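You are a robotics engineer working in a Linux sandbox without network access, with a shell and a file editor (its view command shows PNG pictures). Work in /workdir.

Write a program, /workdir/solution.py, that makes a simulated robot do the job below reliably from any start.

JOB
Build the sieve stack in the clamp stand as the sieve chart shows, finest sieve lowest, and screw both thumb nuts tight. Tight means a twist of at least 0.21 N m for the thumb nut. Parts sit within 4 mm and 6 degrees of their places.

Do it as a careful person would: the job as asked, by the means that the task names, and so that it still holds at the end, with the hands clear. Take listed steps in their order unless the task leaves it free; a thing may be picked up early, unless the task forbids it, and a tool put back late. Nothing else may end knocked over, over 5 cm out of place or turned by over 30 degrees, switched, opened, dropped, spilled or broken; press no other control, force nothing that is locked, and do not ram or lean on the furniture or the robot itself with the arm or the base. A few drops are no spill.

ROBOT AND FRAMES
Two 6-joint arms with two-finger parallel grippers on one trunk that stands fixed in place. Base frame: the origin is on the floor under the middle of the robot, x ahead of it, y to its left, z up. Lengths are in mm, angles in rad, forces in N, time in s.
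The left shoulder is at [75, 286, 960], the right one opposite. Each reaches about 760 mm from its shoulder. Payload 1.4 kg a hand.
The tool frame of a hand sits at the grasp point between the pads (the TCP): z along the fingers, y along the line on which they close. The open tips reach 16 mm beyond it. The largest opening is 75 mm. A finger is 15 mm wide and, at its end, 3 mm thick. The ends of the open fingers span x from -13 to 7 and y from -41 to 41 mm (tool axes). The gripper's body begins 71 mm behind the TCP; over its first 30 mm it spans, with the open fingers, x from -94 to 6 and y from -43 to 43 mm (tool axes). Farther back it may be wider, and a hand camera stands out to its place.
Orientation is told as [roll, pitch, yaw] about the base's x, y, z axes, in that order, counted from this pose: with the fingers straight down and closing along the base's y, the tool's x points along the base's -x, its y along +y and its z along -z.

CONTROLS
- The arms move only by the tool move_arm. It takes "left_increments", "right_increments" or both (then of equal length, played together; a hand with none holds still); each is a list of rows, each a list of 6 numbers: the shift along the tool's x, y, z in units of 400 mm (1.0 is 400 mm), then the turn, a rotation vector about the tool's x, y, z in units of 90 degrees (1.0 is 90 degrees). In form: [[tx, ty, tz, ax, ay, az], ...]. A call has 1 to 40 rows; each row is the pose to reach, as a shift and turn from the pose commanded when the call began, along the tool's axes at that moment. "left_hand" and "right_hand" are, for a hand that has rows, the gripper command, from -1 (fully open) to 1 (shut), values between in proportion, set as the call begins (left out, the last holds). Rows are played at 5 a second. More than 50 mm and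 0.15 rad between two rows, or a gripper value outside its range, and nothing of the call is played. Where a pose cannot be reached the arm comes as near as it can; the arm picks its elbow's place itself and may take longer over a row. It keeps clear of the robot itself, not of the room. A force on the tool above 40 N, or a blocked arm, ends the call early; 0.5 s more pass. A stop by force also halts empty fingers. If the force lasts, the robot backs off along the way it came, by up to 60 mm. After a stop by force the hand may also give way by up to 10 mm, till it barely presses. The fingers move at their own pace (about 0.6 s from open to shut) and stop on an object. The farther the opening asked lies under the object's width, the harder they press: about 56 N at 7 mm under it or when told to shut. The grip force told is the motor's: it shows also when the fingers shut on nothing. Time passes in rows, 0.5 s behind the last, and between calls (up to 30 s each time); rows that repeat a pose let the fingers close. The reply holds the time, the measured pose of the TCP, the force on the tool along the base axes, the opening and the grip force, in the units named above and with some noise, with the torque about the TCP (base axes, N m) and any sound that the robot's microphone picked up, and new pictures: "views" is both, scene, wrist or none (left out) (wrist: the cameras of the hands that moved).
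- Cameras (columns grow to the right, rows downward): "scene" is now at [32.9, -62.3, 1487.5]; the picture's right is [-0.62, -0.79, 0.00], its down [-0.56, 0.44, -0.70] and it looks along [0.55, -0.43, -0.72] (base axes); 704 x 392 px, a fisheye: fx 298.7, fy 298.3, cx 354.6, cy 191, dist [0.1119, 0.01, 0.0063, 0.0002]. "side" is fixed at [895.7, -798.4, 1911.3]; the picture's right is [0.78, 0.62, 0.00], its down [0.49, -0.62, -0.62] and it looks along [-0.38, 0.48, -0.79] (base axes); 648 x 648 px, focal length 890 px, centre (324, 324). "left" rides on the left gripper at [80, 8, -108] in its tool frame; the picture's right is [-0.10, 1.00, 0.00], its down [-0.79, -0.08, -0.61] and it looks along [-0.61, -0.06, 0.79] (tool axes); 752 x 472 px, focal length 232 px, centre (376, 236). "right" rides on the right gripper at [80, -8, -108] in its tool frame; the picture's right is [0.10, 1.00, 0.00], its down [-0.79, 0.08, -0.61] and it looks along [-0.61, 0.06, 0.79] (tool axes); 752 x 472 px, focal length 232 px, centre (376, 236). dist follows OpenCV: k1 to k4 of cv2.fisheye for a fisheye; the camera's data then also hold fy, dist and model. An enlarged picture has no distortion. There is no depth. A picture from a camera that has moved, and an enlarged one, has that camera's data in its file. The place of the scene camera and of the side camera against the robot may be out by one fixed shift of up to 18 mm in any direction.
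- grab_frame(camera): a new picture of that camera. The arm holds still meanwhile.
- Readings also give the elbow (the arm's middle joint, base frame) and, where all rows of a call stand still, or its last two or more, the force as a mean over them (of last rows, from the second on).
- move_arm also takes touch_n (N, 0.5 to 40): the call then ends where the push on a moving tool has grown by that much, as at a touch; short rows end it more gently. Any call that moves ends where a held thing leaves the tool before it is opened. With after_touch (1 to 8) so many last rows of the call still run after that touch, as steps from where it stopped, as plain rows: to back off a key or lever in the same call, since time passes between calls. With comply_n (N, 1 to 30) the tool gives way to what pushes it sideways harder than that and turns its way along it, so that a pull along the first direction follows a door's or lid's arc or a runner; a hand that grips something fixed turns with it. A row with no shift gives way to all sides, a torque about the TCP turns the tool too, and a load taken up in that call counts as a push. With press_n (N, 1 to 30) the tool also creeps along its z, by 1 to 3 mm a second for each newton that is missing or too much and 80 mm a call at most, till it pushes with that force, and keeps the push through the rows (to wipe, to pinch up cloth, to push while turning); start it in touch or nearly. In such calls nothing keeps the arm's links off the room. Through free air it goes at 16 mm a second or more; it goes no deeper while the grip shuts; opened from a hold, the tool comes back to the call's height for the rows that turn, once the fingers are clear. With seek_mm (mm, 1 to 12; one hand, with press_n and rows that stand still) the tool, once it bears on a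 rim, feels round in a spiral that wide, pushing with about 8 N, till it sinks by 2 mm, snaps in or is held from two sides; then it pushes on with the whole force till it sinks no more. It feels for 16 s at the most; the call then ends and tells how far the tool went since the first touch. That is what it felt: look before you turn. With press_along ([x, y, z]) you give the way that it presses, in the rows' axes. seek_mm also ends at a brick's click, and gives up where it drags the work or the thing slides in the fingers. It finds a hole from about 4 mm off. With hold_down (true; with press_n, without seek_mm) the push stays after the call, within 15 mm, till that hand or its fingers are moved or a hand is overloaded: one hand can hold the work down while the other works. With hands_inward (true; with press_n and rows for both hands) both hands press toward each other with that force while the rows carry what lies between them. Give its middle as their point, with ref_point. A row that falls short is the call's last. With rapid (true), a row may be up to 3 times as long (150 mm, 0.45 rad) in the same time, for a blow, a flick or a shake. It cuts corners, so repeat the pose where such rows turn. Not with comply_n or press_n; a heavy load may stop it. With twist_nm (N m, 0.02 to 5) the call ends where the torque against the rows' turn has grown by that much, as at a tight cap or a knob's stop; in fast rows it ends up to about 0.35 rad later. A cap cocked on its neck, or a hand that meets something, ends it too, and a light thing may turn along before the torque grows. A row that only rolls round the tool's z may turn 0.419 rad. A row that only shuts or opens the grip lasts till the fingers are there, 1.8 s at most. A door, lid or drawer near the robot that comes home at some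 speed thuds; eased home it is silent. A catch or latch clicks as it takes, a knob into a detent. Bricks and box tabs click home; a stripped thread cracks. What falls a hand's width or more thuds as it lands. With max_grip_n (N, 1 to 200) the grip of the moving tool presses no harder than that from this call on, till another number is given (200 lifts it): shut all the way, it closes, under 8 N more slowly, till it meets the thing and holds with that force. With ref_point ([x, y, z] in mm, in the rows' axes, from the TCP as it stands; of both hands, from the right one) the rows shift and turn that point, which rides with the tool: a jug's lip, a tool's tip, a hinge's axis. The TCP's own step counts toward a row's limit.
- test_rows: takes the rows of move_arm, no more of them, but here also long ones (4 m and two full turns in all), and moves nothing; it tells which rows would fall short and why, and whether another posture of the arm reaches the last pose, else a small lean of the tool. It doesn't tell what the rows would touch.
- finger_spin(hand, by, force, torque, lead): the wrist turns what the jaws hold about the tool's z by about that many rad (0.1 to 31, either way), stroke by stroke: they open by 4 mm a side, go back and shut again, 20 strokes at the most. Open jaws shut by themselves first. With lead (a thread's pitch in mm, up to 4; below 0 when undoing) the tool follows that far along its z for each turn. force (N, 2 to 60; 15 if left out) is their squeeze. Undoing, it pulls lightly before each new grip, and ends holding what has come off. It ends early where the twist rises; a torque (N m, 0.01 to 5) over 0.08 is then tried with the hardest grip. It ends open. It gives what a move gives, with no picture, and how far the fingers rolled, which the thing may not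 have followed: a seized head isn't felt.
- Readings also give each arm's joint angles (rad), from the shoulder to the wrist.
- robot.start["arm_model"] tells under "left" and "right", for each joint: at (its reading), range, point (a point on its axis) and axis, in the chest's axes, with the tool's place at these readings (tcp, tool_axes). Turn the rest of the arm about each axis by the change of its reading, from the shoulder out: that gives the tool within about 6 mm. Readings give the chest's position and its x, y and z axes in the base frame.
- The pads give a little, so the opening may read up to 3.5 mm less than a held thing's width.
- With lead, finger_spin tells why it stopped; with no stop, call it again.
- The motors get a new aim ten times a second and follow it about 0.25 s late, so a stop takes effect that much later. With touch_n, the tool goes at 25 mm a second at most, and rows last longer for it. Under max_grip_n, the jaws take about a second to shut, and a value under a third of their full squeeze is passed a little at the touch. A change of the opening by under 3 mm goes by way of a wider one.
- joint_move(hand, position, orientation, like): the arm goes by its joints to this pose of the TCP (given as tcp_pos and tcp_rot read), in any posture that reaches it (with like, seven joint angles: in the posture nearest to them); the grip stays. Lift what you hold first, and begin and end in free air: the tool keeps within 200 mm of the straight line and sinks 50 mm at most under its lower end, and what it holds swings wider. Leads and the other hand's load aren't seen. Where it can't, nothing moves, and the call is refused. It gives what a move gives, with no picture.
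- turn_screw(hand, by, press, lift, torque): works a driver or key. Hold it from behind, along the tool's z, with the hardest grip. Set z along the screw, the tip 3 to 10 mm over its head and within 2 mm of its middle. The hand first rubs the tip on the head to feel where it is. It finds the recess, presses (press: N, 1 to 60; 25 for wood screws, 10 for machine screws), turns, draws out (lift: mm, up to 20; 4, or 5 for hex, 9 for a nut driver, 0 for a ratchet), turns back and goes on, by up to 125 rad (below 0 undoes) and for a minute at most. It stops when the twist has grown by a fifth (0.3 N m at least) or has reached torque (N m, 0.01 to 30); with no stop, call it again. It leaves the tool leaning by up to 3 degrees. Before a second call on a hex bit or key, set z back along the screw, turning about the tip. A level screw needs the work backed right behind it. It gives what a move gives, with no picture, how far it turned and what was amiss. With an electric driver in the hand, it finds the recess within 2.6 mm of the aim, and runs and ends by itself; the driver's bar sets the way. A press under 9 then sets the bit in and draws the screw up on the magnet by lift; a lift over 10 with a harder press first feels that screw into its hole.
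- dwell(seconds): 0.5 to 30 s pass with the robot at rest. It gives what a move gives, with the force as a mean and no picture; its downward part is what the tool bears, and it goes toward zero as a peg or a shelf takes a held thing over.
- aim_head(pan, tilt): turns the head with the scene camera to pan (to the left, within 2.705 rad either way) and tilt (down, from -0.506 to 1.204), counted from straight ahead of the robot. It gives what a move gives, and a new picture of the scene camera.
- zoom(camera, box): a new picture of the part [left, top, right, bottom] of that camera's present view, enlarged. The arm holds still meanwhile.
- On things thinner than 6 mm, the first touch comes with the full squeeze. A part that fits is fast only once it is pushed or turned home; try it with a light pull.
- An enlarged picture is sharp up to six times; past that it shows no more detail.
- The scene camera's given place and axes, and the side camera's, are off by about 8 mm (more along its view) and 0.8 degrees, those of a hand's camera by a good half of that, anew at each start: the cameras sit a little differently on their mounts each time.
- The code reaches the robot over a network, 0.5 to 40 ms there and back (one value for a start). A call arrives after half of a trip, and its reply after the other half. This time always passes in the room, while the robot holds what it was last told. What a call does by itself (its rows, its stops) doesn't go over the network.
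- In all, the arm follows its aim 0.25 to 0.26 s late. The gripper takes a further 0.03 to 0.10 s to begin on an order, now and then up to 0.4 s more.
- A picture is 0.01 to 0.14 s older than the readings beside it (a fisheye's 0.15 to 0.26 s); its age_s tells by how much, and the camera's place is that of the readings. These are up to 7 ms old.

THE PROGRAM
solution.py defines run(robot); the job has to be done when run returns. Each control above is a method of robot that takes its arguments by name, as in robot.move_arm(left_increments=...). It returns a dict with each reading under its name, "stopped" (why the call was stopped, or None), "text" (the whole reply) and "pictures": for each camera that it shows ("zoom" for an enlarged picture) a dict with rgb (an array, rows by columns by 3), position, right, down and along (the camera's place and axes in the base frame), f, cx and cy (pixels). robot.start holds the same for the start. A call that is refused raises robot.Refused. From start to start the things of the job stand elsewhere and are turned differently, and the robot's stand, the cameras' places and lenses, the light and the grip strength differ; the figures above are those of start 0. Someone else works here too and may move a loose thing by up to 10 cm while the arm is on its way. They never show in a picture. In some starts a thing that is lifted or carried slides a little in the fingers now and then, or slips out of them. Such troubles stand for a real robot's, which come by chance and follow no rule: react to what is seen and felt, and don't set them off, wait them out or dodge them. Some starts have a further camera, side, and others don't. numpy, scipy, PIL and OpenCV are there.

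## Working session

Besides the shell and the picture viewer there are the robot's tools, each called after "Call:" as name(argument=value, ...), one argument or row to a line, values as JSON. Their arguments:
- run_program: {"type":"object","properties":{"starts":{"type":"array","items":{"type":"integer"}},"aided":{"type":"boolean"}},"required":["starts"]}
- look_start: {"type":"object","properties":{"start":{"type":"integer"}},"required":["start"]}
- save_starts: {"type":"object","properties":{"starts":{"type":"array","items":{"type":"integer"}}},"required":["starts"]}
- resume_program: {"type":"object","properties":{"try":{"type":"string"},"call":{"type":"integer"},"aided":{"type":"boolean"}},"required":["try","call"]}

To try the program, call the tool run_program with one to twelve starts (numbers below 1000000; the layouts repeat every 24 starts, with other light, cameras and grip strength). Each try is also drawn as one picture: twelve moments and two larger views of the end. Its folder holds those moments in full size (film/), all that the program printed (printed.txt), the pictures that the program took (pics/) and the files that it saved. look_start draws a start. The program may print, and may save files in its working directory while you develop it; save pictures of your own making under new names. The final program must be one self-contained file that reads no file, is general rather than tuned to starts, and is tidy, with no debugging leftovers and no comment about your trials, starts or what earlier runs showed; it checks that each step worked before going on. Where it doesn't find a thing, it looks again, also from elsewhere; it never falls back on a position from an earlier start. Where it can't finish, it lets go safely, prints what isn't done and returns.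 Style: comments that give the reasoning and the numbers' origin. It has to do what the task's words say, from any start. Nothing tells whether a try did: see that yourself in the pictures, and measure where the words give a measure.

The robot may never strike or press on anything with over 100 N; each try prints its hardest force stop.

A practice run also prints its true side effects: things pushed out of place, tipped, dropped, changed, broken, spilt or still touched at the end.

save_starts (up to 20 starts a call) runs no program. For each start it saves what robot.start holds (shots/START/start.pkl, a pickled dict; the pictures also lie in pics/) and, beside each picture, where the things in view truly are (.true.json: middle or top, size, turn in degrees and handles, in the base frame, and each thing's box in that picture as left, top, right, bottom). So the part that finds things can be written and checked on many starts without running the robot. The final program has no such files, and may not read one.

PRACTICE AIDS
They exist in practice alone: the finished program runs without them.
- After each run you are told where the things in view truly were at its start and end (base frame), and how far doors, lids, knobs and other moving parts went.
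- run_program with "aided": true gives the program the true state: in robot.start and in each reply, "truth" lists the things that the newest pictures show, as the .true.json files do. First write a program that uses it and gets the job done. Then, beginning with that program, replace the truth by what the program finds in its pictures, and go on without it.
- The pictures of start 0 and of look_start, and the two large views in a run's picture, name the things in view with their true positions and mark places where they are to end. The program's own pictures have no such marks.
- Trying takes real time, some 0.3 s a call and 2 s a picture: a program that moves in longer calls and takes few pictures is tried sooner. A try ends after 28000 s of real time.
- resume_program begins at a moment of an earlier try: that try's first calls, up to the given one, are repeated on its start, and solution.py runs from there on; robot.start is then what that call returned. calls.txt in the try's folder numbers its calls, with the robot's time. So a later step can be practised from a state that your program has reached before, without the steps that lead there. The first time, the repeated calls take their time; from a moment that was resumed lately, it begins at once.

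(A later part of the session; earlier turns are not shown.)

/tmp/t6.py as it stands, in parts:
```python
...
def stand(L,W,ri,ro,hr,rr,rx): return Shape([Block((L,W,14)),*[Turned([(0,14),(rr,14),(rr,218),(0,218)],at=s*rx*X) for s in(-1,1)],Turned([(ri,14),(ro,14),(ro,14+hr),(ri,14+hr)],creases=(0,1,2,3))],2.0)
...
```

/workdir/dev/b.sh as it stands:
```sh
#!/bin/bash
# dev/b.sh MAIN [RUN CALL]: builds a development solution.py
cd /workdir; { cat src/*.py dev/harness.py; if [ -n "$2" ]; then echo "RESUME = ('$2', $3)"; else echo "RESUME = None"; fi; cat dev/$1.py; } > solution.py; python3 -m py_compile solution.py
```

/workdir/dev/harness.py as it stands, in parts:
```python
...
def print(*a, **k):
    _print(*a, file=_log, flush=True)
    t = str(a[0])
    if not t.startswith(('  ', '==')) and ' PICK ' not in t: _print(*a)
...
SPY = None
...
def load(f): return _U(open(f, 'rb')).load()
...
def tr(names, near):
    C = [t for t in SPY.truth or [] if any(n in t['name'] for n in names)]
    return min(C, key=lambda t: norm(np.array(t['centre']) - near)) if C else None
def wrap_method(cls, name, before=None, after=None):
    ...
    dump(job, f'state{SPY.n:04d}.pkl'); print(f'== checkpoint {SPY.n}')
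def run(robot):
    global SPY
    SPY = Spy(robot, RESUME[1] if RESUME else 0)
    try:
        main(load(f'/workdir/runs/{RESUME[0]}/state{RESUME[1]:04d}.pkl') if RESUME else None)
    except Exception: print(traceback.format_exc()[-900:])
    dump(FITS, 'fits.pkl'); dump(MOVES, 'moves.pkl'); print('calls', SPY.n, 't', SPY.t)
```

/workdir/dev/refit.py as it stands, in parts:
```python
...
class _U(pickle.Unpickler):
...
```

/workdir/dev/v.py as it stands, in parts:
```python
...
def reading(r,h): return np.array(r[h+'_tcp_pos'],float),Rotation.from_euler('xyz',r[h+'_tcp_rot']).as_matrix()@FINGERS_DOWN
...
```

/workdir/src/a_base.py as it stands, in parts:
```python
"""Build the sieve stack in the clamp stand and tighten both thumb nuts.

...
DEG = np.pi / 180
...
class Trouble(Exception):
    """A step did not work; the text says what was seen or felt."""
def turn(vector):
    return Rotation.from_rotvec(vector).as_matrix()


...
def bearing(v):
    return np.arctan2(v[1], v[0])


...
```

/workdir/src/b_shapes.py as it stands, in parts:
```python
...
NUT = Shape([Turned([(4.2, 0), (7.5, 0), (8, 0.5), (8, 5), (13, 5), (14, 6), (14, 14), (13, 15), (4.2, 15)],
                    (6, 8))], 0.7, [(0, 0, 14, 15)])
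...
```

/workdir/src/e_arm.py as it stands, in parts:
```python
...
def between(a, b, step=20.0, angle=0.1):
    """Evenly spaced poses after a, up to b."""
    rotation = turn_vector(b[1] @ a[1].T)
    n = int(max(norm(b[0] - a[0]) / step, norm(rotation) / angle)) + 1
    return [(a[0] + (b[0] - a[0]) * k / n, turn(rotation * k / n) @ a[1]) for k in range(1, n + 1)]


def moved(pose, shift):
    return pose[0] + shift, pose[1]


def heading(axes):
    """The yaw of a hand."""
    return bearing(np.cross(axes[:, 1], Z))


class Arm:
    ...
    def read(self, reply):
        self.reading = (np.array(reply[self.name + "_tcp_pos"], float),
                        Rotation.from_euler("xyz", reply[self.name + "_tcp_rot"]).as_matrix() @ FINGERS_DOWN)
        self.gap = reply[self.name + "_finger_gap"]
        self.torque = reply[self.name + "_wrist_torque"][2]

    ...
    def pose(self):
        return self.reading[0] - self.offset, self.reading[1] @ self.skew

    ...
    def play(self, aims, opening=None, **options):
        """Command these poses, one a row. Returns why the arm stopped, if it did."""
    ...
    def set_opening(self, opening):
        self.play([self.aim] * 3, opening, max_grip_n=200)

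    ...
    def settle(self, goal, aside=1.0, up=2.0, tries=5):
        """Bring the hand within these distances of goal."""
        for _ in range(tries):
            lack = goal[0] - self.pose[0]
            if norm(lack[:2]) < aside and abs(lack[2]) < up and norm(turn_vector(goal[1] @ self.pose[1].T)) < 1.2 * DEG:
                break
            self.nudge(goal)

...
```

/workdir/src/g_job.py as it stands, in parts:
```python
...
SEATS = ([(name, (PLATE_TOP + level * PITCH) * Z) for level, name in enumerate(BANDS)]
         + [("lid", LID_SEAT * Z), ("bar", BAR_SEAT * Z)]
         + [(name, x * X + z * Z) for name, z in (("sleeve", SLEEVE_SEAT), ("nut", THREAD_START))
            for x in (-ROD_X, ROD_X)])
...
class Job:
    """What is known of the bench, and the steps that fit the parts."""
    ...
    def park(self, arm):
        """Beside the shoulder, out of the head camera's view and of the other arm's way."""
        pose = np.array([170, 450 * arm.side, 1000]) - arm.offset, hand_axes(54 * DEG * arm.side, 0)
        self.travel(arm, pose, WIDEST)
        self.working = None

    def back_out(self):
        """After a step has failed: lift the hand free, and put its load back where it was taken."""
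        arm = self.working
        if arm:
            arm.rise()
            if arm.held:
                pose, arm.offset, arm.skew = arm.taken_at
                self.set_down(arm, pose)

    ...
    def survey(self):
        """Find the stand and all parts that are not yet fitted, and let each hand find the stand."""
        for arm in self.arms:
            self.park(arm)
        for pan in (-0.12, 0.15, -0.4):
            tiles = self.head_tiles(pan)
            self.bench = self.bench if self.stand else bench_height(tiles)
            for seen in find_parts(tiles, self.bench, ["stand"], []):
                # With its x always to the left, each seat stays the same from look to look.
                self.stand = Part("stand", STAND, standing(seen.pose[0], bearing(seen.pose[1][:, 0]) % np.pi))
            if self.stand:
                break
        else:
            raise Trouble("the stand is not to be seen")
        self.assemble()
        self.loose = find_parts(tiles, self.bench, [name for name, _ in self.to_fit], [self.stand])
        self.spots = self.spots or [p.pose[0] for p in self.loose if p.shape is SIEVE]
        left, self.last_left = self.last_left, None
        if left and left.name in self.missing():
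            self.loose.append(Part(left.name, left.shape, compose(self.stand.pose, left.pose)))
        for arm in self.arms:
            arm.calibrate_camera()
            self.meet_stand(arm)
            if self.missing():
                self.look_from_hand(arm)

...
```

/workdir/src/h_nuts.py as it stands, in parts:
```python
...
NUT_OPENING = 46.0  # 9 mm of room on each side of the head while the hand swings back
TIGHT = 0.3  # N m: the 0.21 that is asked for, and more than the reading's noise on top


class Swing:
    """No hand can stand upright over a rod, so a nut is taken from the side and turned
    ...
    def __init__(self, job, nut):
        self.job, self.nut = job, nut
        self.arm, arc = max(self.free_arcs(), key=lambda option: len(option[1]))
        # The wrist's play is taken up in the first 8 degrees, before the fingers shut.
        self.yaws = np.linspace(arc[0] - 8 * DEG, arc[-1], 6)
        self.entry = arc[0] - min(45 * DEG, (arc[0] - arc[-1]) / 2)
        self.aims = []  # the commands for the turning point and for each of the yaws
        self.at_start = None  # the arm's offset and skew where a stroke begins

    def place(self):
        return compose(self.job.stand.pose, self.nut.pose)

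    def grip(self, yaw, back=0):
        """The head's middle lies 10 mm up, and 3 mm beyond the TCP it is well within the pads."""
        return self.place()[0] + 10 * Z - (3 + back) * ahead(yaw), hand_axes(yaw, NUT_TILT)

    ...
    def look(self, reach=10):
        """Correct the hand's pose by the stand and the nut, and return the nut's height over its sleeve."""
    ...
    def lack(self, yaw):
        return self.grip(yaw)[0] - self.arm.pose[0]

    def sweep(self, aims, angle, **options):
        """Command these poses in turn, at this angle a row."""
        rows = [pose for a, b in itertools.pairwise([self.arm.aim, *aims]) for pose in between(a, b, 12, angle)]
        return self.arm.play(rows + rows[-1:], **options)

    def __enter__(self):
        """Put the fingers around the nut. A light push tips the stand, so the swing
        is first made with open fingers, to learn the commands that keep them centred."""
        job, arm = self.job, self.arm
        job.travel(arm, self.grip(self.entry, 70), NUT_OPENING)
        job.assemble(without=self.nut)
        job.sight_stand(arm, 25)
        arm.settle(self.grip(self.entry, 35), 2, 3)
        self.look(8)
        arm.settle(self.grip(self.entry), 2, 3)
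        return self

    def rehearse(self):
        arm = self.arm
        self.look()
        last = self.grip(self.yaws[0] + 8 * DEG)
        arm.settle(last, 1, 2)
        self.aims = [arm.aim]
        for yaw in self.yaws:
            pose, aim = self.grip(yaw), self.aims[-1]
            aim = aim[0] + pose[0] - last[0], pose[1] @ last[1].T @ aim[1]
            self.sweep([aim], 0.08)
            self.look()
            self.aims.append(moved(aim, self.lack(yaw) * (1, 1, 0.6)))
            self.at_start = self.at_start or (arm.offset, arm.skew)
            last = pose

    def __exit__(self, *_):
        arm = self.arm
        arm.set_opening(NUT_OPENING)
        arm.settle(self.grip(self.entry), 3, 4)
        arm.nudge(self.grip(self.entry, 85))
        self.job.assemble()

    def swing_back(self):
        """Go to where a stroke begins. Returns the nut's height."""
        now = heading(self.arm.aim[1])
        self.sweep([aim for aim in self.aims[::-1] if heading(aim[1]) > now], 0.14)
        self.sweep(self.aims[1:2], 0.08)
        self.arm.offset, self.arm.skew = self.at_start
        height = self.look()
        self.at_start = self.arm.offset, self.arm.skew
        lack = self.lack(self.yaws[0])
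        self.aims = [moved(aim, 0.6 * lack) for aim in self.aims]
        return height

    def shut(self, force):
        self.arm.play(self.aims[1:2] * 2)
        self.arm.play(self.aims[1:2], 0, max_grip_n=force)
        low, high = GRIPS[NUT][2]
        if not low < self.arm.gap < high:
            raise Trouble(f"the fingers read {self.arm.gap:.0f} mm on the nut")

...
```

```bash
cd /workdir; head -42 runs/025_start0/printed.txt | cut -c1-220; grep checkpoint runs/025_start0/log.txt; tail -3 runs/025_start0/calls.txt | cut -c1-200
```

```text
[('bar', array([ -2.3,   1.1, 204. ])), ('sleeve', array([-58.3,  -1.1, 216. ])), ('sleeve', array([ 58.2,  -0.8, 216. ])), ('nut', array([-58.,  -0., 233.])), ('nut', array([ 58.,  -0., 239.]))]
 732 t1160 h 0.91 [-0.3 -0.2 -0.5] nut ([575.0, -203.0, 1015.0], -58.0, 0) stand ([569.0, -146.0], -85.0, 0)
 739 t1177 h 0.53 [-0.2  0.6 -0.5] nut ([575.0, -203.0, 1015.0], 180.0, 0) stand ([569.0, -146.0], -84.0, 0)
right [ 60.8  39.4  18.   -3.4 -24.8 -46.2]
 772 t1234 h 7.41 [ 1.3 -0.3  3.9] nut ([563.0, -88.0, 1021.0], 22.0, 0) stand ([569.0, -146.0], -84.0, 0)
 779 t1250 h 7.13 [-0.6 -0.5  0.6] nut ([563.0, -88.0, 1021.0], -72.0, 0) stand ([569.0, -146.0], -84.0, 0)
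 786 t1267 h 6.86 [1.1 0.4 0.4] nut ([563.0, -88.0, 1021.0], -163.0, 0) stand ([569.0, -146.0], -84.0, 0)
 793 t1283 h 6.46 [ 0.5 -0.9 -0.3] nut ([563.0, -88.0, 1021.0], 109.0, 0) stand ([569.0, -146.0], -84.0, 0)
 800 t1300 h 6.14 [0.1 0.6 0.3] nut ([563.0, -88.0, 1020.0], 31.0, 0) stand ([569.0, -146.0], -84.0, 0)
 807 t1316 h 5.82 [ 0.1 -1.2 -1.2] nut ([563.0, -88.0, 1020.0], -61.0, 0) stand ([569.0, -146.0], -84.0, 0)
 814 t1332 h 5.47 [-0.7  0.6 -1.2] nut ([563.0, -88.0, 1020.0], -159.0, 0) stand ([569.0, -146.0], -84.0, 0)
 821 t1349 h 5.21 [ 0.4  0.4 -0.2] nut ([563.0, -88.0, 1019.0], 109.0, 0) stand ([569.0, -146.0], -84.0, 0)
 828 t1365 h 4.96 [-0.6  0.4 -1.4] nut ([563.0, -88.0, 1019.0], 17.0, 0) stand ([569.0, -146.0], -84.0, 0)
 835 t1381 h 4.56 [ 0.4 -0.5 -1.3] nut ([563.0, -88.0, 1019.0], -71.0, 0) stand ([569.0, -146.0], -84.0, 0)
 842 t1398 h 4.17 [-1.1 -0.5 -0.7] nut ([563.0, -88.0, 1018.0], -163.0, 0) stand ([569.0, -146.0], -84.0, 0)
 849 t1414 h 3.85 [-0.1 -0.6 -0.9] nut ([563.0, -88.0, 1018.0], 106.0, 0) stand ([569.0, -146.0], -84.0, 0)
 856 t1430 h 3.46 [-0.1  0.7 -1.1] nut ([563.0, -88.0, 1018.0], 17.0, 0) stand ([569.0, -146.0], -84.0, 0)
 863 t1446 h 3.11 [ 0.4 -0.4 -0.5] nut ([563.0, -88.0, 1017.0], -76.0, 0) stand ([569.0, -146.0], -84.0, 0)
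 870 t1463 h 2.79 [ 0.5 -0.6 -1.6] nut ([563.0, -88.0, 1017.0], -160.0, 0) stand ([569.0, -146.0], -84.0, 0)
 877 t1480 h 2.58 [-0.3  1.3 -0.1] nut ([563.0, -88.0, 1017.0], 109.0, 0) stand ([569.0, -146.0], -84.0, 0)
 884 t1496 h 2.14 [-0.1 -0.1 -0.7] nut ([563.0, -88.0, 1016.0], 19.0, 0) stand ([569.0, -146.0], -84.0, 0)
 891 t1512 h 1.96 [ 0.8 -1.5 -0.5] nut ([563.0, -88.0, 1016.0], -74.0, 0) stand ([569.0, -146.0], -84.0, 0)
 898 t1529 h 1.54 [-0.5  0.3 -0.9] nut ([563.0, -88.0, 1016.0], -159.0, 0) stand ([569.0, -146.0], -84.0, 0)
 905 t1546 h 1.23 [-0.3  0.2 -0.7] nut ([563.0, -88.0, 1016.0], 107.0, 0) stand ([569.0, -146.0], -84.0, 0)
 912 t1562 h 1.05 [-0.   0.3  1. ] nut ([563.0, -88.0, 1015.0], 16.0, 0) stand ([569.0, -146.0], -84.0, 0)
 919 t1580 h 0.63 [ 0.3 -0.3 -1. ] nut ([563.0, -88.0, 1015.0], -68.0, 0) stand ([569.0, -145.0], -84.0, 0)
 926 t1596 h 0.37 [ 0.3 -0.6 -1. ] nut ([563.0, -88.0, 1015.0], -160.0, 0) stand ([569.0, -145.0], -84.0, 0)
 933 t1613 h 0.26 [-1.1 -0.1 -2. ] nut ([563.0, -88.0, 1014.0], 105.0, 0) stand ([569.0, -145.0], -84.0, 0)
 shut ([0.04, -0.03, 0.05], [-0.6, -1.1, 0.1], 26.8, 21.9)
 turned -42.2 None ([-0.03, 0.03, 0.09], [4.8, 2.4, -0.1], 26.6, 22.4) nut ([561.0, -88.0, 1014.0], 66.0, 0) stand ([568.0, -146.0], -84.0, 0)
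 941 t1628 h 0.14 [ 0.5 -0.4 -0.2] nut ([563.0, -88.0, 1014.0], 70.0, 0) stand ([569.0, -145.0], -84.0, 0)
 shut ([0.02, -0.01, -0.01], [0.9, -0.3, -0.2], 27.5, 21.0)
 turned -42.3 None ([0.0, 0.09, 0.1], [5.8, 2.5, 0.0], 27.3, 19.7) nut ([562.0, -88.0, 1014.0], 30.0, 0) stand ([568.0, -146.0], -84.0, 0)
 949 t1643 h 0.16 [0.6 0.3 1.2] nut ([563.0, -88.0, 1014.0], 32.0, 0) stand ([569.0, -145.0], -84.0, 0)
 shut ([0.04, -0.11, 0.09], [-0.1, 0.4, 0.2], 27.1, 20.6)
 turned -42.0 None ([-0.02, 0.03, 0.1], [5.3, 3.3, -1.6], 26.8, 21.5) nut ([563.0, -88.0, 1014.0], -10.0, 0) stand ([568.0, -145.0], -84.0, 0)
 957 t1658 h 0.13 [ 0.3  0.5 -0.8] nut ([563.0, -88.0, 1014.0], -9.0, 0) stand ([569.0, -145.0], -84.0, 0)
 shut ([-0.04, -0.19, 0.01], [-1.0, -0.2, 0.7], 26.9, 21.4)
 turned -42.2 None ([-0.02, 0.11, 0.1], [5.0, 1.7, -0.7], 26.8, 21.0) nut ([563.0, -88.0, 1014.0], -49.0, 0) stand ([569.0, -145.0], -84.0, 0)
 965 t1673 h 0.18 [-0.1 -0.2 -0.1] nut ([563.0, -88.0, 1014.0], -48.0, 0) stand ([569.0, -145.0], -84.0, 0)
 shut ([0.04, -0.18, 0.0], [-0.8, -0.3, 0.4], 27.3, 21.3)
 turned -41.8 None ([-0.02, 0.07, 0.13], [5.1, 2.0, -0.3], 26.5, 21.3) nut ([562.0, -88.0, 1014.0], -79.0, 0) stand ([568.0, -145.0], -84.0, 0)
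== checkpoint 747
== checkpoint 930
== checkpoint 985
1003 1731.6 s move_arm
1004 1732.6 s move_arm
1005 1734.7 s move_arm
```

```bash
cd /workdir
cat > dev/m6.py <<'E'
def tru(p):
    t = tr(['nut'], p); s = tr(['clamp stand'], p); l = tr(['lid'], p)
    return f"nut {t and (t['centre'], t['yaw'], t.get('tilt'))} stand {s and (s['centre'][:2], s['yaw'], s.get('tilt'))} lid {l and l['centre'][2]}".replace('.0', '')
wrap_method(Swing, 'swing_back', after=lambda s, h: print(f' {SPY.n} h {h:.2f}', tru(s.place()[0])))
def main(job):
    s = job.s; arm = s.arm
    def T(): return SPY.last[arm.name + '_wrist_torque'][2]
    for k in range(14):
        s.swing_back(); s.shut(30); L = [T()]
        for k, a in enumerate(s.aims[2:6], 1):
            st = s.sweep([moved(a, -k * Z)], .06); L.append(T())
            if L[-1] > 0.55: break
        print(' torque', L)
        arm.set_opening(NUT_OPENING)
        t = tr(['clamp stand'], Z)
        if L[-1] > 0.55 or t and t['yaw'] < -92: break
    s.swing_back()
E
dev/b.sh m6 025_start0 930
```

```text
(no output)
```

Call:
resume_program(
  try="025_start0",
  call=930,
  aided=true,
)

```text
start 0: the program ran to its end; ended at 1685 s after 44 calls; force stops 0; side effects: none; picture: runs/026_start0/film.png
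truly, at the start (base frame, mm): sieve pan middle [571.0, 13.0, 790.0], turned -97.0 degrees; test sieve middle [424.0, 1.0, 790.0], turned -14.0 degrees; test sieve middle [468.0, -374.0, 790.0], turned -65.0 degrees; test sieve middle [527.0, 103.0, 790.0], turned -38.0 degrees; test sieve middle [457.0, -93.0, 790.0], turned -123.0 degrees; test sieve middle [560.0, -290.0, 790.0], turned -87.0 degrees; test sieve middle [417.0, 94.0, 790.0], turned -76.0 degrees; sieve lid middle [449.0, -494.0, 786.0], turned 25.0 degrees; clamp bar middle [396.0, -223.0, 781.0], turned -85.0 degrees; spacer sleeve middle [403.0, -387.0, 783.0], turned -10.0 degrees; spacer sleeve middle [494.0, -4.0, 783.0], turned -66.0 degrees; thumb nut middle [491.0, -290.0, 782.0], turned -104.0 degrees; thumb nut middle [598.0, -370.0, 782.0], turned -17.0 degrees; clamp stand middle [565.0, -140.0, 898.0], turned -90.0 degrees
truly, at the end (base frame, mm): sieve pan middle [553.0, -161.0, 804.0], turned -130.0 degrees; test sieve middle [553.0, -161.0, 828.0], turned -52.0 degrees; test sieve middle [553.0, -161.0, 852.0], turned -52.0 degrees; test sieve middle [554.0, -161.0, 876.0], turned -80.0 degrees; test sieve middle [554.0, -161.0, 900.0], turned -159.0 degrees; test sieve middle [555.0, -161.0, 924.0], turned -85.0 degrees; test sieve middle [554.0, -161.0, 947.0], turned -110.0 degrees; sieve lid middle [555.0, -161.0, 967.0], turned 63.0 degrees; clamp bar middle [552.0, -160.0, 984.0], turned 83.0 degrees; spacer sleeve middle [545.0, -218.0, 999.0], turned 6.0 degrees; spacer sleeve middle [560.0, -103.0, 998.0], turned -87.0 degrees; thumb nut middle [545.0, -218.0, 1014.0], turned 43.0 degrees; thumb nut middle [560.0, -104.0, 1013.0], turned -176.0 degrees; clamp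 stand middle [552.0, -161.0, 898.0], turned -98.0 degrees; sieve chart middle [695.0, -256.0, 803.0], turned -89.0 degrees; low spot switch middle [830.0, -199.0, 840.0], turned to 18.0 degrees (shut -18.0, open 18.0)
truly, parts that move: low spot switch turns from -18 (shut) to 18 (open) degrees: 18 at the start, 18 to 18 on the way, 18 at the end; light bar switch turns from -18 (shut) to 18 (open) degrees: 18 at the start, 18 to 18 on the way, 18 at the end
 933 h 0.09 nut ([563, -88, 1014], 104, 0) stand ([569, -145], -84, 0) lid 968
 torque [0.04, 0.04, -0.01, 0.04, 0.1]
 943 h 0.22 nut ([563, -88, 1014], 27, 0) stand ([569, -145], -84, 0) lid 968
 torque [0.06, 0.07, 0.13, 0.13, 0.12]
 953 h 0.11 nut ([563, -88, 1014], -57, 0) stand ([569, -145], -84, 0) lid 968
 torque [0.1, 0.11, 0.16, 0.16, 0.15]
 963 h 0.14 nut ([563, -88, 1013], -140, 0) stand ([569, -145], -84, 0) lid 968
 torque [0.08, 0.17, 0.43, 0.4, 0.31]
Traceback (most recent call last):
  File "solution.py", line 1549, in run
    main(load(f'/workdir/runs/{RESUME[0]}/state{RESUME[1]:04d}.pkl') if RESUME else None)
    ~~~~^^^^^^^^^^^^^^^^^^^^^^^^^^^^^^^^^^^^^^^^^^^^^^^^^^^^^^^^^^^^^^^^^^^^^^^^^^^^^^^^^
  File "solution.py", line 1561, in main
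    s.swing_back(); s.shut(30); L = [T()]
    ~~~~~~~~~~~~^^
  File "solution.py", line 1526, in g
    r = f(s, *a, **k)
  File "solution.py", line 1433, in swing_back
    height = self.look()
  File "solution.py", line 1375, in look
    view = self.job.sight_stand(self.arm, reach, self.place())
  File "solution.py", line 1109, in sight_stand
    raise Trouble(f"the {arm.name} hand's camera does not find the stand")
<run_path>.Trouble: the right hand's camera does not find the stand

calls 974 t 1683.9
```

```bash
cd /workdir
cat > dev/m6.py <<'E'
def tru(p):
    t = tr(['nut'], p); s = tr(['clamp stand'], p); l = tr(['lid'], p)
    return f"nut {t and (t['centre'], t['yaw'])} st {s and (s['centre'][:2], s['yaw'], s.get('tilt'))}".replace('.0', '')
wrap_method(Swing, 'swing_back', after=lambda s, h: print(f' {SPY.n} h {h:.2f}', tru(s.place()[0])))
def tighten(s, limit):
    arm = s.arm
    def T(): return SPY.last[arm.name + '_wrist_torque'][2]
    for k in range(12):
        s.swing_back(); s.shut(45); L = [T()]
        P = [moved(p, -12 * Z) for a, b in itertools.pairwise(s.aims[1:6]) for p in between(a, b, 50, 3 * DEG)]
        s.sweep([moved(s.aims[1], -12 * Z)], .06); L.append((T(), SPY.last[arm.name + '_force'][2]))
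        i = 0; hit = False
        while i < len(P) - 1:
            i = min(i + (1 if hit else 3), len(P) - 1); s.sweep([P[i]], .04)
            hit = hit or T() > 0.25
            if hit:
                t = T(); F = SPY.last[arm.name + '_force']; SPY.grab_frame(camera=arm.name); print(f' {heading(arm.aim[1]) / DEG:.1f} {heading(arm.reading[1]) / DEG:.1f}', t, F, tru(s.place()[0]))
                st = tr(['clamp stand'], Z)
                if t > limit or st and abs(st['yaw'] - s.yaw0) > 4: print(' torque', L); return
            else: L.append(T())
        print(' torque', L)
        arm.set_opening(NUT_OPENING)
def main(job):
    s = job.s; s.yaw0 = -84; tighten(s, 0.8); s.arm.set_opening(NUT_OPENING); s.look(15); print(tru(s.place()[0])); s.__exit__()
    with Swing(job, job.fitted[-2]) as s:
        s.rehearse(); s.yaw0 = tr(['clamp stand'], Z)['yaw']; tighten(s, 1.0); s.arm.set_opening(NUT_OPENING); s.look(15); print(tru(s.place()[0]))
E
dev/b.sh m6 025_start0 930
```

```text
(no output)
```

Call:
resume_program(
  try="025_start0",
  call=930,
  aided=true,
)

```text
start 0: the program ran to its end; ended at 1853 s after 194 calls; force stops 0; side effects: none; picture: runs/027_start0/film.png
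truly, at the start (base frame, mm): sieve pan middle [571.0, 13.0, 790.0], turned -97.0 degrees; test sieve middle [424.0, 1.0, 790.0], turned -14.0 degrees; test sieve middle [468.0, -374.0, 790.0], turned -65.0 degrees; test sieve middle [527.0, 103.0, 790.0], turned -38.0 degrees; test sieve middle [457.0, -93.0, 790.0], turned -123.0 degrees; test sieve middle [560.0, -290.0, 790.0], turned -87.0 degrees; test sieve middle [417.0, 94.0, 790.0], turned -76.0 degrees; sieve lid middle [449.0, -494.0, 786.0], turned 25.0 degrees; clamp bar middle [396.0, -223.0, 781.0], turned -85.0 degrees; spacer sleeve middle [403.0, -387.0, 783.0], turned -10.0 degrees; spacer sleeve middle [494.0, -4.0, 783.0], turned -66.0 degrees; thumb nut middle [491.0, -290.0, 782.0], turned -104.0 degrees; thumb nut middle [598.0, -370.0, 782.0], turned -17.0 degrees; clamp stand middle [565.0, -140.0, 898.0], turned -90.0 degrees
truly, at the end (base frame, mm): sieve pan middle [557.0, -142.0, 804.0], turned -130.0 degrees; test sieve middle [558.0, -142.0, 828.0], turned -52.0 degrees; test sieve middle [558.0, -141.0, 852.0], turned -52.0 degrees; test sieve middle [558.0, -141.0, 875.0], turned -80.0 degrees; test sieve middle [559.0, -141.0, 899.0], turned -159.0 degrees; test sieve middle [559.0, -141.0, 923.0], turned -85.0 degrees; test sieve middle [559.0, -142.0, 947.0], turned -110.0 degrees; sieve lid middle [559.0, -142.0, 967.0], turned 63.0 degrees; clamp bar middle [557.0, -141.0, 984.0], turned 82.0 degrees; spacer sleeve middle [549.0, -199.0, 998.0], turned 5.0 degrees; spacer sleeve middle [565.0, -84.0, 998.0], turned -89.0 degrees; thumb nut middle [549.0, -199.0, 1014.0], turned -116.0 degrees; thumb nut middle [565.0, -84.0, 1013.0], turned 170.0 degrees; clamp stand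 middle [557.0, -141.0, 898.0], turned -98.0 degrees; sieve chart middle [695.0, -256.0, 803.0], turned -89.0 degrees; light bar switch middle [830.0, -260.0, 840.0], turned to 18.0 degrees (shut -18.0, open 18.0)
truly, parts that move: low spot switch turns from -18 (shut) to 18 (open) degrees: 18 at the start, 18 to 18 on the way, 18 at the end; light bar switch turns from -18 (shut) to 18 (open) degrees: 18 at the start, 18 to 18 on the way, 18 at the end
4], -112) st ([561, -140], -93, 0)
 -13.7 -12.5 0.66 [-3.3, -4.0, 1.8] nut ([557, -198, 1014], -112) st ([561, -140], -93, 0)
 -16.6 -15.7 0.53 [-4.5, -3.4, 3.5] nut ([557, -198, 1014], -112) st ([561, -140], -93, 0)
 -19.4 -18.3 0.41 [1.0, -2.6, 3.8] nut ([557, -198, 1014], -112) st ([561, -140], -93, 0)
 -22.2 -21.5 0.48 [-1.3, -3.3, 1.7] nut ([557, -198, 1014], -112) st ([561, -140], -93, 0)
 -25.0 -24.4 0.37 [-0.4, -3.3, 1.5] nut ([557, -198, 1014], -112) st ([561, -140], -93, 0)
 -27.8 -27.4 0.33 [1.2, -3.2, 1.7] nut ([557, -198, 1014], -112) st ([560, -140], -93, 0)
 -30.7 -30.5 0.36 [0.9, -4.2, 1.6] nut ([556, -198, 1014], -113) st ([560, -141], -94, 0)
 -33.5 -33.5 0.4 [0.3, -4.6, 2.7] nut ([556, -199, 1014], -113) st ([560, -141], -94, 0)
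 torque [0.05, (-0.02, 6.8), 0.1, 0.14, 0.15, 0.2, 0.16, 0.16, 0.15, 0.16]
 1080 h 0.40 nut ([556, -199, 1014], -113) st ([560, -141], -94, 0)
 48.4 50.2 0.52 [5.0, -0.1, 2.5] nut ([555, -199, 1014], -113) st ([560, -141], -94, 0)
 45.5 47.7 0.58 [5.2, -0.4, 2.3] nut ([554, -198, 1014], -113) st ([559, -141], -94, 0)
 42.7 44.8 0.6 [4.1, -0.9, 1.5] nut ([554, -199, 1014], -114) st ([559, -141], -95, 0)
 39.9 42.1 0.57 [5.2, -0.7, 2.1] nut ([553, -199, 1014], -114) st ([558, -141], -95, 0)
 37.1 39.0 0.53 [3.7, 0.6, 1.1] nut ([552, -199, 1014], -114) st ([558, -141], -95, 1)
 34.2 36.1 0.43 [5.0, 0.1, 2.1] nut ([553, -199, 1014], -114) st ([559, -141], -95, 0)
 31.4 32.9 0.38 [4.2, -1.1, 1.7] nut ([553, -199, 1014], -114) st ([559, -141], -95, 0)
 28.6 29.8 0.33 [5.1, 0.7, 1.7] nut ([554, -199, 1014], -114) st ([559, -141], -95, 0)
 25.8 26.9 0.29 [5.7, -0.3, 1.7] nut ([554, -199, 1014], -114) st ([559, -141], -95, 0)
 23.0 24.3 0.25 [4.3, 0.9, 1.4] nut ([554, -199, 1014], -114) st ([559, -141], -95, 0)
 20.1 21.6 0.45 [2.4, -0.9, -0.4] nut ([554, -199, 1014], -114) st ([559, -141], -95, 0)
 17.3 19.0 0.52 [4.0, -1.0, 0.5] nut ([553, -199, 1014], -114) st ([559, -141], -95, 0)
 14.5 16.0 0.56 [4.1, -1.9, 1.5] nut ([552, -199, 1014], -115) st ([558, -141], -96, 0)
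 11.7 13.5 0.55 [3.8, -1.7, 1.9] nut ([551, -199, 1014], -115) st ([558, -142], -97, 0)
 8.8 10.4 0.52 [2.7, -1.1, 1.4] nut ([551, -199, 1014], -116) st ([558, -142], -97, 0)
 6.0 7.3 0.51 [-0.9, -2.4, 1.1] nut ([550, -199, 1014], -116) st ([557, -142], -97, 0)
 3.2 4.6 0.48 [-1.3, -1.9, 0.9] nut ([549, -199, 1014], -117) st ([557, -141], -98, 0)
 torque [0.14, (-0.06, 5.3), 0.19]
nut ([549, -199, 1014], -116) st ([557, -141], -98, 0)
calls 1124 t 1853.1
```

```bash
cd /workdir; cat runs/027_start0/printed.txt | head -30 | cut -c1-200
```

```text
 933 h 0.26 nut ([563, -88, 1014], 105) st ([569, -145], -84, 0)
 torque [0.02, (-0.03, 5.9), 0.09, 0.05, 0.08, 0.04, 0.1, 0.07, 0.07, 0.09, 0.05, 0.12, 0.1]
 951 h 0.15 nut ([563, -88, 1014], 26) st ([569, -145], -84, 0)
 torque [0.06, (-0.03, 6.4), 0.06, 0.15, 0.13, 0.11, 0.13, 0.14, 0.11, 0.13, 0.11, 0.12, 0.11]
 969 h 0.05 nut ([563, -87, 1014], -58) st ([568, -145], -85, 0)
 torque [0.04, (0.04, 5.6), 0.14, 0.16, 0.12, 0.16, 0.13, 0.13, 0.17, 0.15, 0.14, 0.18, 0.14]
 987 h 0.06 nut ([563, -87, 1013], -143) st ([568, -145], -85, 0)
 17.6 20.0 0.5 [-3.0, -1.2, 2.0] nut ([564, -82, 1013], 170) st ([560, -140], -94, 0)
 torque [-0.05, (-0.1, 7.0), 0.1, 0.17, 0.17, 0.2, 0.2]
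nut ([564, -82, 1013], 171) st ([560, -140], -94, 0)
 1028 h 0.42 nut ([558, -198, 1014], 53) st ([561, -140], -93, 0)
 torque [-0.02, (-0.03, 9.2), 0.09, 0.13, 0.14, 0.16, 0.17, 0.14, 0.15, 0.16, 0.15, 0.15, 0.15, 0.18]
 1047 h 0.26 nut ([558, -198, 1014], -47) st ([561, -140], -93, 0)
 -10.9 -9.6 0.55 [-0.7, -3.2, 2.4] nut ([558, -198, 1014], -112) st ([561, -140], -93, 0)
 -13.7 -12.5 0.66 [-3.3, -4.0, 1.8] nut ([557, -198, 1014], -112) st ([561, -140], -93, 0)
 -16.6 -15.7 0.53 [-4.5, -3.4, 3.5] nut ([557, -198, 1014], -112) st ([561, -140], -93, 0)
 -19.4 -18.3 0.41 [1.0, -2.6, 3.8] nut ([557, -198, 1014], -112) st ([561, -140], -93, 0)
 -22.2 -21.5 0.48 [-1.3, -3.3, 1.7] nut ([557, -198, 1014], -112) st ([561, -140], -93, 0)
 -25.0 -24.4 0.37 [-0.4, -3.3, 1.5] nut ([557, -198, 1014], -112) st ([561, -140], -93, 0)
 -27.8 -27.4 0.33 [1.2, -3.2, 1.7] nut ([557, -198, 1014], -112) st ([560, -140], -93, 0)
 -30.7 -30.5 0.36 [0.9, -4.2, 1.6] nut ([556, -198, 1014], -113) st ([560, -141], -94, 0)
 -33.5 -33.5 0.4 [0.3, -4.6, 2.7] nut ([556, -199, 1014], -113) st ([560, -141], -94, 0)
 torque [0.05, (-0.02, 6.8), 0.1, 0.14, 0.15, 0.2, 0.16, 0.16, 0.15, 0.16]
 1080 h 0.40 nut ([556, -199, 1014], -113) st ([560, -141], -94, 0)
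 48.4 50.2 0.52 [5.0, -0.1, 2.5] nut ([555, -199, 1014], -113) st ([560, -141], -94, 0)
 45.5 47.7 0.58 [5.2, -0.4, 2.3] nut ([554, -198, 1014], -113) st ([559, -141], -94, 0)
 42.7 44.8 0.6 [4.1, -0.9, 1.5] nut ([554, -199, 1014], -114) st ([559, -141], -95, 0)
 39.9 42.1 0.57 [5.2, -0.7, 2.1] nut ([553, -199, 1014], -114) st ([558, -141], -95, 0)
 37.1 39.0 0.53 [3.7, 0.6, 1.1] nut ([552, -199, 1014], -114) st ([558, -141], -95, 1)
 34.2 36.1 0.43 [5.0, 0.1, 2.1] nut ([553, -199, 1014], -114) st ([559, -141], -95, 0)
```

```bash
cd /workdir && python - <<'E'
exec(open('dev/refit.py').read().split("if __name__")[0])
M=_U(open('runs/027_start0/moves.pkl','rb')).load()
for n,a,aim,rd,gap,F,T,k in M:
    if 1008<=n<=1062: print(n,k,f'{heading(aim[1])/DEG:.1f} {heading(rd[1])/DEG:.1f}',rd[0].round(1),(aim[0]-rd[0]).round(1),gap,F,T[2])
E
```

```text
1009 4 31.2 31.5 [ 555.7 -196.6 1020. ] [-0.7 -2.1 -6.3] 45.7 [-2.8, 0.4, -0.9] 0.02
1010 2 31.0 31.4 [ 555.2 -196.3 1014.8] [-0.3 -2.3 -5.3] 45.7 [-0.5, -0.5, 1.0] 0.02
1012 11 74.8 73.7 [ 559.1 -199.4 1012.5] [-2.4 -0.8 -3.1] 45.7 [-3.6, 2.0, -0.3] -0.04
1013 2 76.1 75.5 [ 558.5 -198.9 1014.2] [-2.4 -1.  -3.7] 45.7 [-1.3, 1.7, -0.5] -0.03
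1014 3 68.1 68.7 [ 554.3 -197.8 1010.9] [ 1.4 -2.  -0.4] 45.7 [4.0, -1.6, 0.4] 0.05
1016 7 42.7 43.3 [ 555.6 -196.6 1013.5] [ 0.7 -2.1  0.3] 45.7 [2.5, -0.4, 0.2] 0.05
1018 7 17.3 18.0 [ 555.8 -195.6 1013.2] [-0.2 -3.   1.6] 45.7 [3.3, 0.6, 0.8] 0.0
1020 7 -8.1 -7.4 [ 556.7 -196.3 1022. ] [-1.3 -2.6 -5.4] 45.7 [-2.7, -1.0, -0.2] 0.03
1022 7 -33.5 -32.7 [ 556.3 -195.1 1017. ] [-1.6 -2.7 -4.8] 45.7 [-2.4, -2.3, -1.2] 0.04
1024 7 -58.9 -58.9 [ 558.1 -195.1 1017.4] [-3.1 -1.8 -6.2] 45.7 [-1.2, -1.0, 0.3] 0.0
1026 23 76.1 75.2 [ 560.4 -199.1 1014.4] [-4.3 -0.8 -3.9] 45.7 [-3.9, 2.1, -1.4] 0.0
1027 3 68.1 68.6 [ 556.  -197.9 1013.7] [ 1.4 -1.5 -0.2] 45.7 [4.6, -0.8, 0.2] 0.0
1029 2 68.1 68.4 [ 558.7 -197.9 1016.4] [ 0.  -1.8 -1.4] 45.7 [-1.4, 0.8, -1.1] 0.01
1030 1 68.1 68.3 [ 559.1 -198.2 1017.8] [-0.4 -1.5 -2.8] 26.0 [0.9, -2.0, 2.7] -0.02
1031 3 68.1 69.0 [ 559.3 -197.2 1015.8] [ -0.6  -2.5 -12.8] 26.0 [0.5, -4.5, 9.2] -0.03
1032 6 56.8 57.8 [ 559.7 -197.2 1015.7] [ -1.5  -2.6 -11.9] 26.0 [0.0, -4.8, 6.9] 0.09
1033 5 48.4 49.6 [ 559.8 -197.4 1016. ] [ -1.9  -2.5 -11.7] 26.0 [0.0, -3.4, 4.5] 0.13
1034 5 39.9 41.0 [ 560.3 -197.1 1016. ] [ -2.8  -2.9 -11.2] 26.0 [-1.6, -3.5, 5.2] 0.14
1035 5 31.4 32.4 [ 561.  -197.1 1016.2] [ -3.7  -3.1 -10.9] 26.3 [-1.1, -2.4, 4.5] 0.16
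1036 5 23.0 24.2 [ 561.1 -197.3 1016.5] [ -4.   -3.1 -10.8] 26.1 [-0.2, -1.1, 4.2] 0.17
1037 5 14.5 14.9 [ 561.4 -197.2 1016.4] [ -4.6  -3.2 -10.8] 26.1 [-0.8, -1.7, 5.0] 0.14
1038 5 6.0 6.7 [ 560.5 -197.3 1016. ] [ -4.1  -2.7 -11.8] 26.1 [-1.6, -1.2, 5.2] 0.15
1039 5 -2.4 -1.7 [ 559.9 -197.2 1015.7] [ -4.   -2.4 -12.8] 26.1 [-2.8, -1.6, 3.5] 0.16
1040 5 -10.9 -10.6 [ 560.2 -197.2 1015.6] [ -4.6  -2.  -13.8] 26.1 [-4.5, -1.7, 2.4] 0.15
1041 5 -19.4 -18.6 [ 559.9 -197.1 1015.4] [ -4.3  -1.7 -14.1] 26.1 [-2.1, -1.0, 4.2] 0.15
1042 5 -27.8 -27.6 [ 560.  -197.1 1015.3] [ -4.5  -1.3 -14.4] 26.1 [-2.8, -1.8, 4.0] 0.15
1043 4 -33.5 -33.5 [ 559.9 -197.3 1015. ] [ -4.4  -0.8 -14.5] 26.1 [-1.4, -1.4, 5.1] 0.18
1044 3 -33.5 -33.7 [ 557.5 -197.1 1008.3] [-2.  -1.  -7.8] 46.0 [-0.6, -1.1, 0.2] -0.03
1045 20 76.1 75.3 [ 560.9 -198.7 1015.4] [-3.4 -1.5 -3.4] 46.0 [-3.9, 1.2, -0.4] 0.02
1046 3 68.1 68.6 [ 557.3 -197.1 1014.7] [ 1.4 -2.6  0.3] 46.0 [3.0, -1.7, -0.1] 0.03
1048 2 68.1 68.4 [ 558.5 -197.7 1015.6] [ 0.9 -2.6  0.1] 46.0 [0.7, 0.7, -1.3] 0.02
1049 1 68.1 68.3 [ 559.1 -197.2 1016.6] [ 0.3 -3.1 -0.9] 27.0 [2.9, -1.4, 0.6] 0.05
1050 3 68.1 68.5 [ 559.2 -197.  1014.2] [  0.2  -3.3 -10.5] 27.0 [2.2, -1.9, 6.8] -0.02
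1051 6 56.8 58.1 [ 559.9 -197.1 1014.2] [-1.  -3.3 -9.7] 27.0 [1.0, -2.2, 5.4] 0.1
1052 5 48.4 49.7 [ 560.2 -197.1 1014.2] [-1.7 -3.5 -9.2] 26.4 [0.1, -2.5, 3.8] 0.14
1053 5 39.9 40.6 [ 560.1 -197.2 1014.5] [-1.9 -3.5 -9. ] 26.4 [1.4, -1.8, 4.0] 0.15
1054 5 31.4 32.5 [ 560.4 -197.2 1014.5] [-2.4 -3.6 -8.5] 26.4 [0.2, -2.7, 4.2] 0.2
1055 5 23.0 23.8 [ 560.4 -197.3 1014.6] [-2.7 -3.7 -8.2] 26.3 [1.4, -1.0, 3.6] 0.16
1056 5 14.5 15.4 [ 561.3 -197.2 1015.1] [-3.9 -3.8 -8.8] 26.3 [-1.4, -0.9, 1.9] 0.16
1057 5 6.0 7.1 [ 560.8 -197.2 1014.7] [-3.8 -3.4 -9.8] 26.2 [0.2, -0.6, 0.2] 0.15
1058 5 -2.4 -1.6 [ 560.2 -197.2 1014.6] [ -3.6  -3.  -11. ] 26.2 [0.1, -1.3, 0.1] 0.16
1059 5 -10.9 -9.6 [ 560.2 -196.9 1014.1] [ -3.9  -2.9 -11.6] 26.2 [-0.7, -3.2, 2.4] 0.55
1061 3 -13.7 -12.5 [ 559.9 -196.7 1014.1] [ -3.6  -3.  -11.7] 26.3 [-3.3, -4.0, 1.8] 0.66
```

```bash
cd /workdir
python - <<'E'
s=open('/workdir/src/h_nuts.py').read()
s=s.replace('''TIGHT = 0.3  # N m: the 0.21 that is asked for, and more than the reading's noise on top
''','''TIGHT = 0.26  # N m: the 0.21 that is asked for, and twice the reading's noise on top
''')
s=s.replace('''        self.at_start = None  # the arm's offset and skew where a stroke begins
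''','''        self.at_start = None  # the arm's offset and skew where a stroke begins
        self.friction = []  # the twist that the joints' friction alone shows
''')
s=s.replace('''        """Put the fingers around the nut. A light push tips the stand, so the swing
        is first made with open fingers, to learn the commands that keep them centred."""
''','''        """Put the open fingers around the nut."""
''')
s=s.replace('''    def rehearse(self):
''','''    def rehearse(self):
        """A light push tips the stand, so the swing is first made with open
        fingers, to learn the commands that keep them centred on the nut."""
''')
s=s.replace('''            self.sweep([aim], 0.08)
            self.look()
''','''            self.sweep([aim], 0.08)
            self.friction.append(arm.torque)
            self.look()
''')
s=s.replace('''    def sweep(self, aims, angle, **options):''','''    def sweep(self, aims, angle):''')
s=s.replace('''        return self.arm.play(rows + rows[-1:], **options)
''','''        stopped = self.arm.play(rows + rows[-1:])
        if stopped:
            raise Trouble(f"the {self.arm.name} arm stopped short ({stopped})")
''')
s=s.rstrip()+'''

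    def tighten(self):
        """Turn with the hardest grip, reading the twist every 6 degrees, so that the stand cannot
        turn along by more. The command lies 12 mm low: that pins the stand down with about 7 N."""
        arm = self.arm
        # Two turns take up far more than any slack that is left in the stack.
        for _ in range(int(4 * np.pi / np.ptp(self.yaws)) + 1):
            self.swing_back()
            self.shut(200)
            twists = [0.0]
            self.sweep([moved(self.aims[1], -12 * Z)], 0.06)
            for aim in [pose for a, b in itertools.pairwise(self.aims[1:]) for pose in between(a, b, 50, 6 * DEG)]:
                self.sweep([moved(aim, -12 * Z)], 0.06)
                twists.append(arm.torque - np.mean(self.friction))
                if np.mean(twists[-2:]) > TIGHT:
                    break
            self.sweep([aim], 0.06)
            arm.set_opening(NUT_OPENING)
            if np.mean(twists[-2:]) > TIGHT:
                print(f"A nut is tight at {max(twists):.2f} N m.")
                return
        raise Trouble(f"the twist on the nut stays at {twists[-1]:.2f} N m")


def screw(job, which, *stages):
    """Take a nut, the right (0) or the left (1), through these stages."""
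    with Swing(job, [part for part in job.fitted if part.shape is NUT][which]) as swing:
        swing.rehearse()
        for stage in stages:
            stage(swing)


'''
open('/workdir/src/h_nuts.py','w').write(s)
E
cat > src/i_run.py <<'E'
# ---------------------------------------------------------------------------
# The whole job.
# ---------------------------------------------------------------------------

TRIES = 5


def steps_of(job):
    """The steps as (what they do, how). The bar rocks on the lid's knob, so neither nut
    gets tight before both are down; and as one gets tight, the stand may turn a little."""
    return [("find the parts", job.survey),
            *((f"fit the {name}", job.fit_next) for name, _ in SEATS),
            ("run the right nut down", lambda: screw(job, 0, Swing.run_down)),
            ("screw the left nut tight", lambda: screw(job, 1, Swing.run_down, Swing.tighten)),
            ("find the stand again", job.survey),
            ("screw the right nut tight", lambda: screw(job, 0, Swing.tighten)),
            ("look the finished stack over", job.survey)]


def attempt(job, what, step):
    """Do a step. After a failure the hand is emptied and all is looked for anew."""
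    for failures in range(TRIES):
        try:
            if failures:
                job.back_out()
                job.survey()
            step()
            return True
        except (Trouble, job.robot.Refused) as trouble:
            print(f"Could not {what}: {trouble}.")
    return False


def clear_hands(job):
    """Put down whatever is held and park the arms."""
    for step in (job.back_out, job.park_all):
        try:
            step()
        except (Trouble, job.robot.Refused) as trouble:
            print(f"Could not clear the hands: {trouble}.")


def run(robot):
    job = Job(robot)
    steps = steps_of(job)
    while steps and attempt(job, *steps[0]):
        steps.pop(0)
    clear_hands(job)
    if steps:
        print("Not done: " + ", ".join(what for what, _ in steps) + ".")
    else:
        print("The stack is built and both nuts are tight.")
E
python - <<'E'
s=open('/workdir/src/g_job.py').read()
s=s.replace('''    def back_out(self):''','''    def park_all(self):
        for arm in self.arms:
            self.park(arm)

    def back_out(self):''')
s=s.replace('''        for arm in self.arms:
            self.park(arm)
        for pan in''','''        self.park_all()
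        for pan in''')
open('/workdir/src/g_job.py','w').write(s)
s=open('/workdir/dev/harness.py').read()
s=s.replace("def run(robot):","""def tru(p):
    t = tr(['nut'], p); s = tr(['clamp stand'], p)
    return f"nut {t and (t['centre'], t['yaw'])} st {s and (s['centre'][:2], s['yaw'], s.get('tilt'))}".replace('.0', '')
wrap_method(Swing, 'swing_back', after=lambda s, h: print(f'  {SPY.n} h {h:.2f}', s.lack(s.yaws[0]), tru(s.place()[0])))
wrap_method(Swing, 'rehearse', after=lambda s, h: print(f'  {SPY.n} rehearsed', s.arm.name, s.yaws / DEG, s.friction))
def run(robot):""")
open('/workdir/dev/harness.py','w').write(s)
E
cat > dev/m6.py <<'E'
def main(job):
    s = job.s; s.friction = [0.03]; s.tighten(); s.look(15); print(tru(s.place()[0])); s.__exit__(); del job.s
    for what, step in steps_of(job)[-3:]: attempt(job, what, step); print(tru(job.stand.pose[0]), bearing(job.stand.pose[1][:, 0]) / DEG)
    with Swing(job, job.fitted[-1]) as s:
        arm = s.arm; s.look(); arm.settle(s.grip(s.entry), 1, 2); s.look(); arm.settle(s.grip(s.entry), 1, 2); print(tru(s.place()[0]))
        arm.set_opening(0); s.sweep([moved(arm.aim, -12 * Z)], .06)
        for k in range(12):
            s.sweep([(arm.aim[0], turn(Z * 1.5 * DEG) @ arm.aim[1])], .02); t = arm.torque; SPY.grab_frame(camera=arm.name)
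            print(f' undo {heading(arm.aim[1]) / DEG:.1f} {heading(arm.reading[1]) / DEG:.1f}', t, tru(s.place()[0]))
E
dev/b.sh m6 025_start0 930
```

```text
(no output)
```

Call:
resume_program(
  try="025_start0",
  call=930,
  aided=true,
)

```text
start 0: the program ran to its end; ended at 1925 s after 241 calls; force stops 0; side effects: none; picture: runs/028_start0/film.png
truly, at the start (base frame, mm): sieve pan middle [571.0, 13.0, 790.0], turned -97.0 degrees; test sieve middle [424.0, 1.0, 790.0], turned -14.0 degrees; test sieve middle [468.0, -374.0, 790.0], turned -65.0 degrees; test sieve middle [527.0, 103.0, 790.0], turned -38.0 degrees; test sieve middle [457.0, -93.0, 790.0], turned -123.0 degrees; test sieve middle [560.0, -290.0, 790.0], turned -87.0 degrees; test sieve middle [417.0, 94.0, 790.0], turned -76.0 degrees; sieve lid middle [449.0, -494.0, 786.0], turned 25.0 degrees; clamp bar middle [396.0, -223.0, 781.0], turned -85.0 degrees; spacer sleeve middle [403.0, -387.0, 783.0], turned -10.0 degrees; spacer sleeve middle [494.0, -4.0, 783.0], turned -66.0 degrees; thumb nut middle [491.0, -290.0, 782.0], turned -104.0 degrees; thumb nut middle [598.0, -370.0, 782.0], turned -17.0 degrees; clamp stand middle [565.0, -140.0, 898.0], turned -90.0 degrees
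truly, at the end (base frame, mm): sieve pan middle [563.0, -142.0, 804.0], turned -123.0 degrees; test sieve middle [563.0, -142.0, 828.0], turned -45.0 degrees; test sieve middle [563.0, -142.0, 852.0], turned -46.0 degrees; test sieve middle [564.0, -142.0, 876.0], turned -74.0 degrees; test sieve middle [564.0, -142.0, 899.0], turned -152.0 degrees; test sieve middle [565.0, -142.0, 923.0], turned -79.0 degrees; test sieve middle [564.0, -142.0, 947.0], turned -104.0 degrees; sieve lid middle [565.0, -142.0, 967.0], turned 69.0 degrees; clamp bar middle [562.0, -141.0, 984.0], turned 88.0 degrees; spacer sleeve middle [561.0, -200.0, 998.0], turned 11.0 degrees; spacer sleeve middle [564.0, -84.0, 998.0], turned -82.0 degrees; thumb nut middle [561.0, -200.0, 1014.0], turned -110.0 degrees; thumb nut middle [563.0, -84.0, 1013.0], turned -152.0 degrees; clamp stand middle [562.0, -142.0, 898.0], turned -91.0 degrees; sieve chart middle [695.0, -256.0, 803.0], turned -89.0 degrees; low spot switch middle [830.0, -199.0, 840.0], turned to 18.0 degrees (shut -18.0, open 18.0)
truly, parts that move: low spot switch turns from -18 (shut) to 18 (open) degrees: 18 at the start, 18 to 18 on the way, 18 at the end; light bar switch turns from -18 (shut) to 18 (open) degrees: 18 at the start, 18 to 18 on the way, 18 at the end
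A nut is tight at 0.42 N m.
nut ([564, -84, 1013], -169) st ([564, -142], -90, 0)
1032 survey 0 of 0 bench 778.3 [ 559.8 -150.2  778.3]
nut ([564, -200, 1014], 51) st ([564, -142], -90, 0) 89.45113550458235
A nut is tight at 0.62 N m.
nut ([564, -200, 1014], -69) st ([563, -142], -90, 0) 89.45113550458235
1129 survey 0 of 0 bench 778.3 [ 558.2 -149.7  778.3]
nut ([561, -200, 1014], -110) st ([562, -142], -91, 0) 88.47560154916017
nut ([563, -84, 1013], -169) st ([562, -142], -91, 0)
 undo 25.7 24.8 -0.11 nut ([565, -84, 1014], -168) st ([563, -142], -91, 1)
 undo 27.2 26.4 -0.14 nut ([566, -84, 1014], -167) st ([564, -142], -91, 1)
 undo 28.7 27.6 -0.21 nut ([567, -84, 1014], -166) st ([564, -142], -91, 1)
 undo 30.2 29.3 -0.17 nut ([566, -84, 1014], -164) st ([564, -142], -91, 1)
 undo 31.7 30.7 -0.17 nut ([566, -84, 1014], -163) st ([564, -142], -91, 1)
 undo 33.2 32.0 -0.16 nut ([566, -84, 1014], -161) st ([563, -142], -91, 1)
 undo 34.7 34.0 -0.2 nut ([565, -84, 1014], -159) st ([563, -142], -91, 0)
 undo 36.2 35.5 -0.2 nut ([566, -84, 1014], -158) st ([563, -142], -91, 1)
 undo 37.7 37.1 -0.16 nut ([566, -84, 1014], -157) st ([564, -142], -91, 1)
 undo 39.2 38.4 -0.17 nut ([566, -84, 1014], -155) st ([564, -142], -91, 1)
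 undo 40.7 40.0 -0.22 nut ([566, -84, 1014], -154) st ([563, -142], -91, 1)
 undo 42.2 41.6 -0.2 nut ([565, -84, 1014], -152) st ([563, -142], -91, 0)
calls 1171 t 1925.4
```

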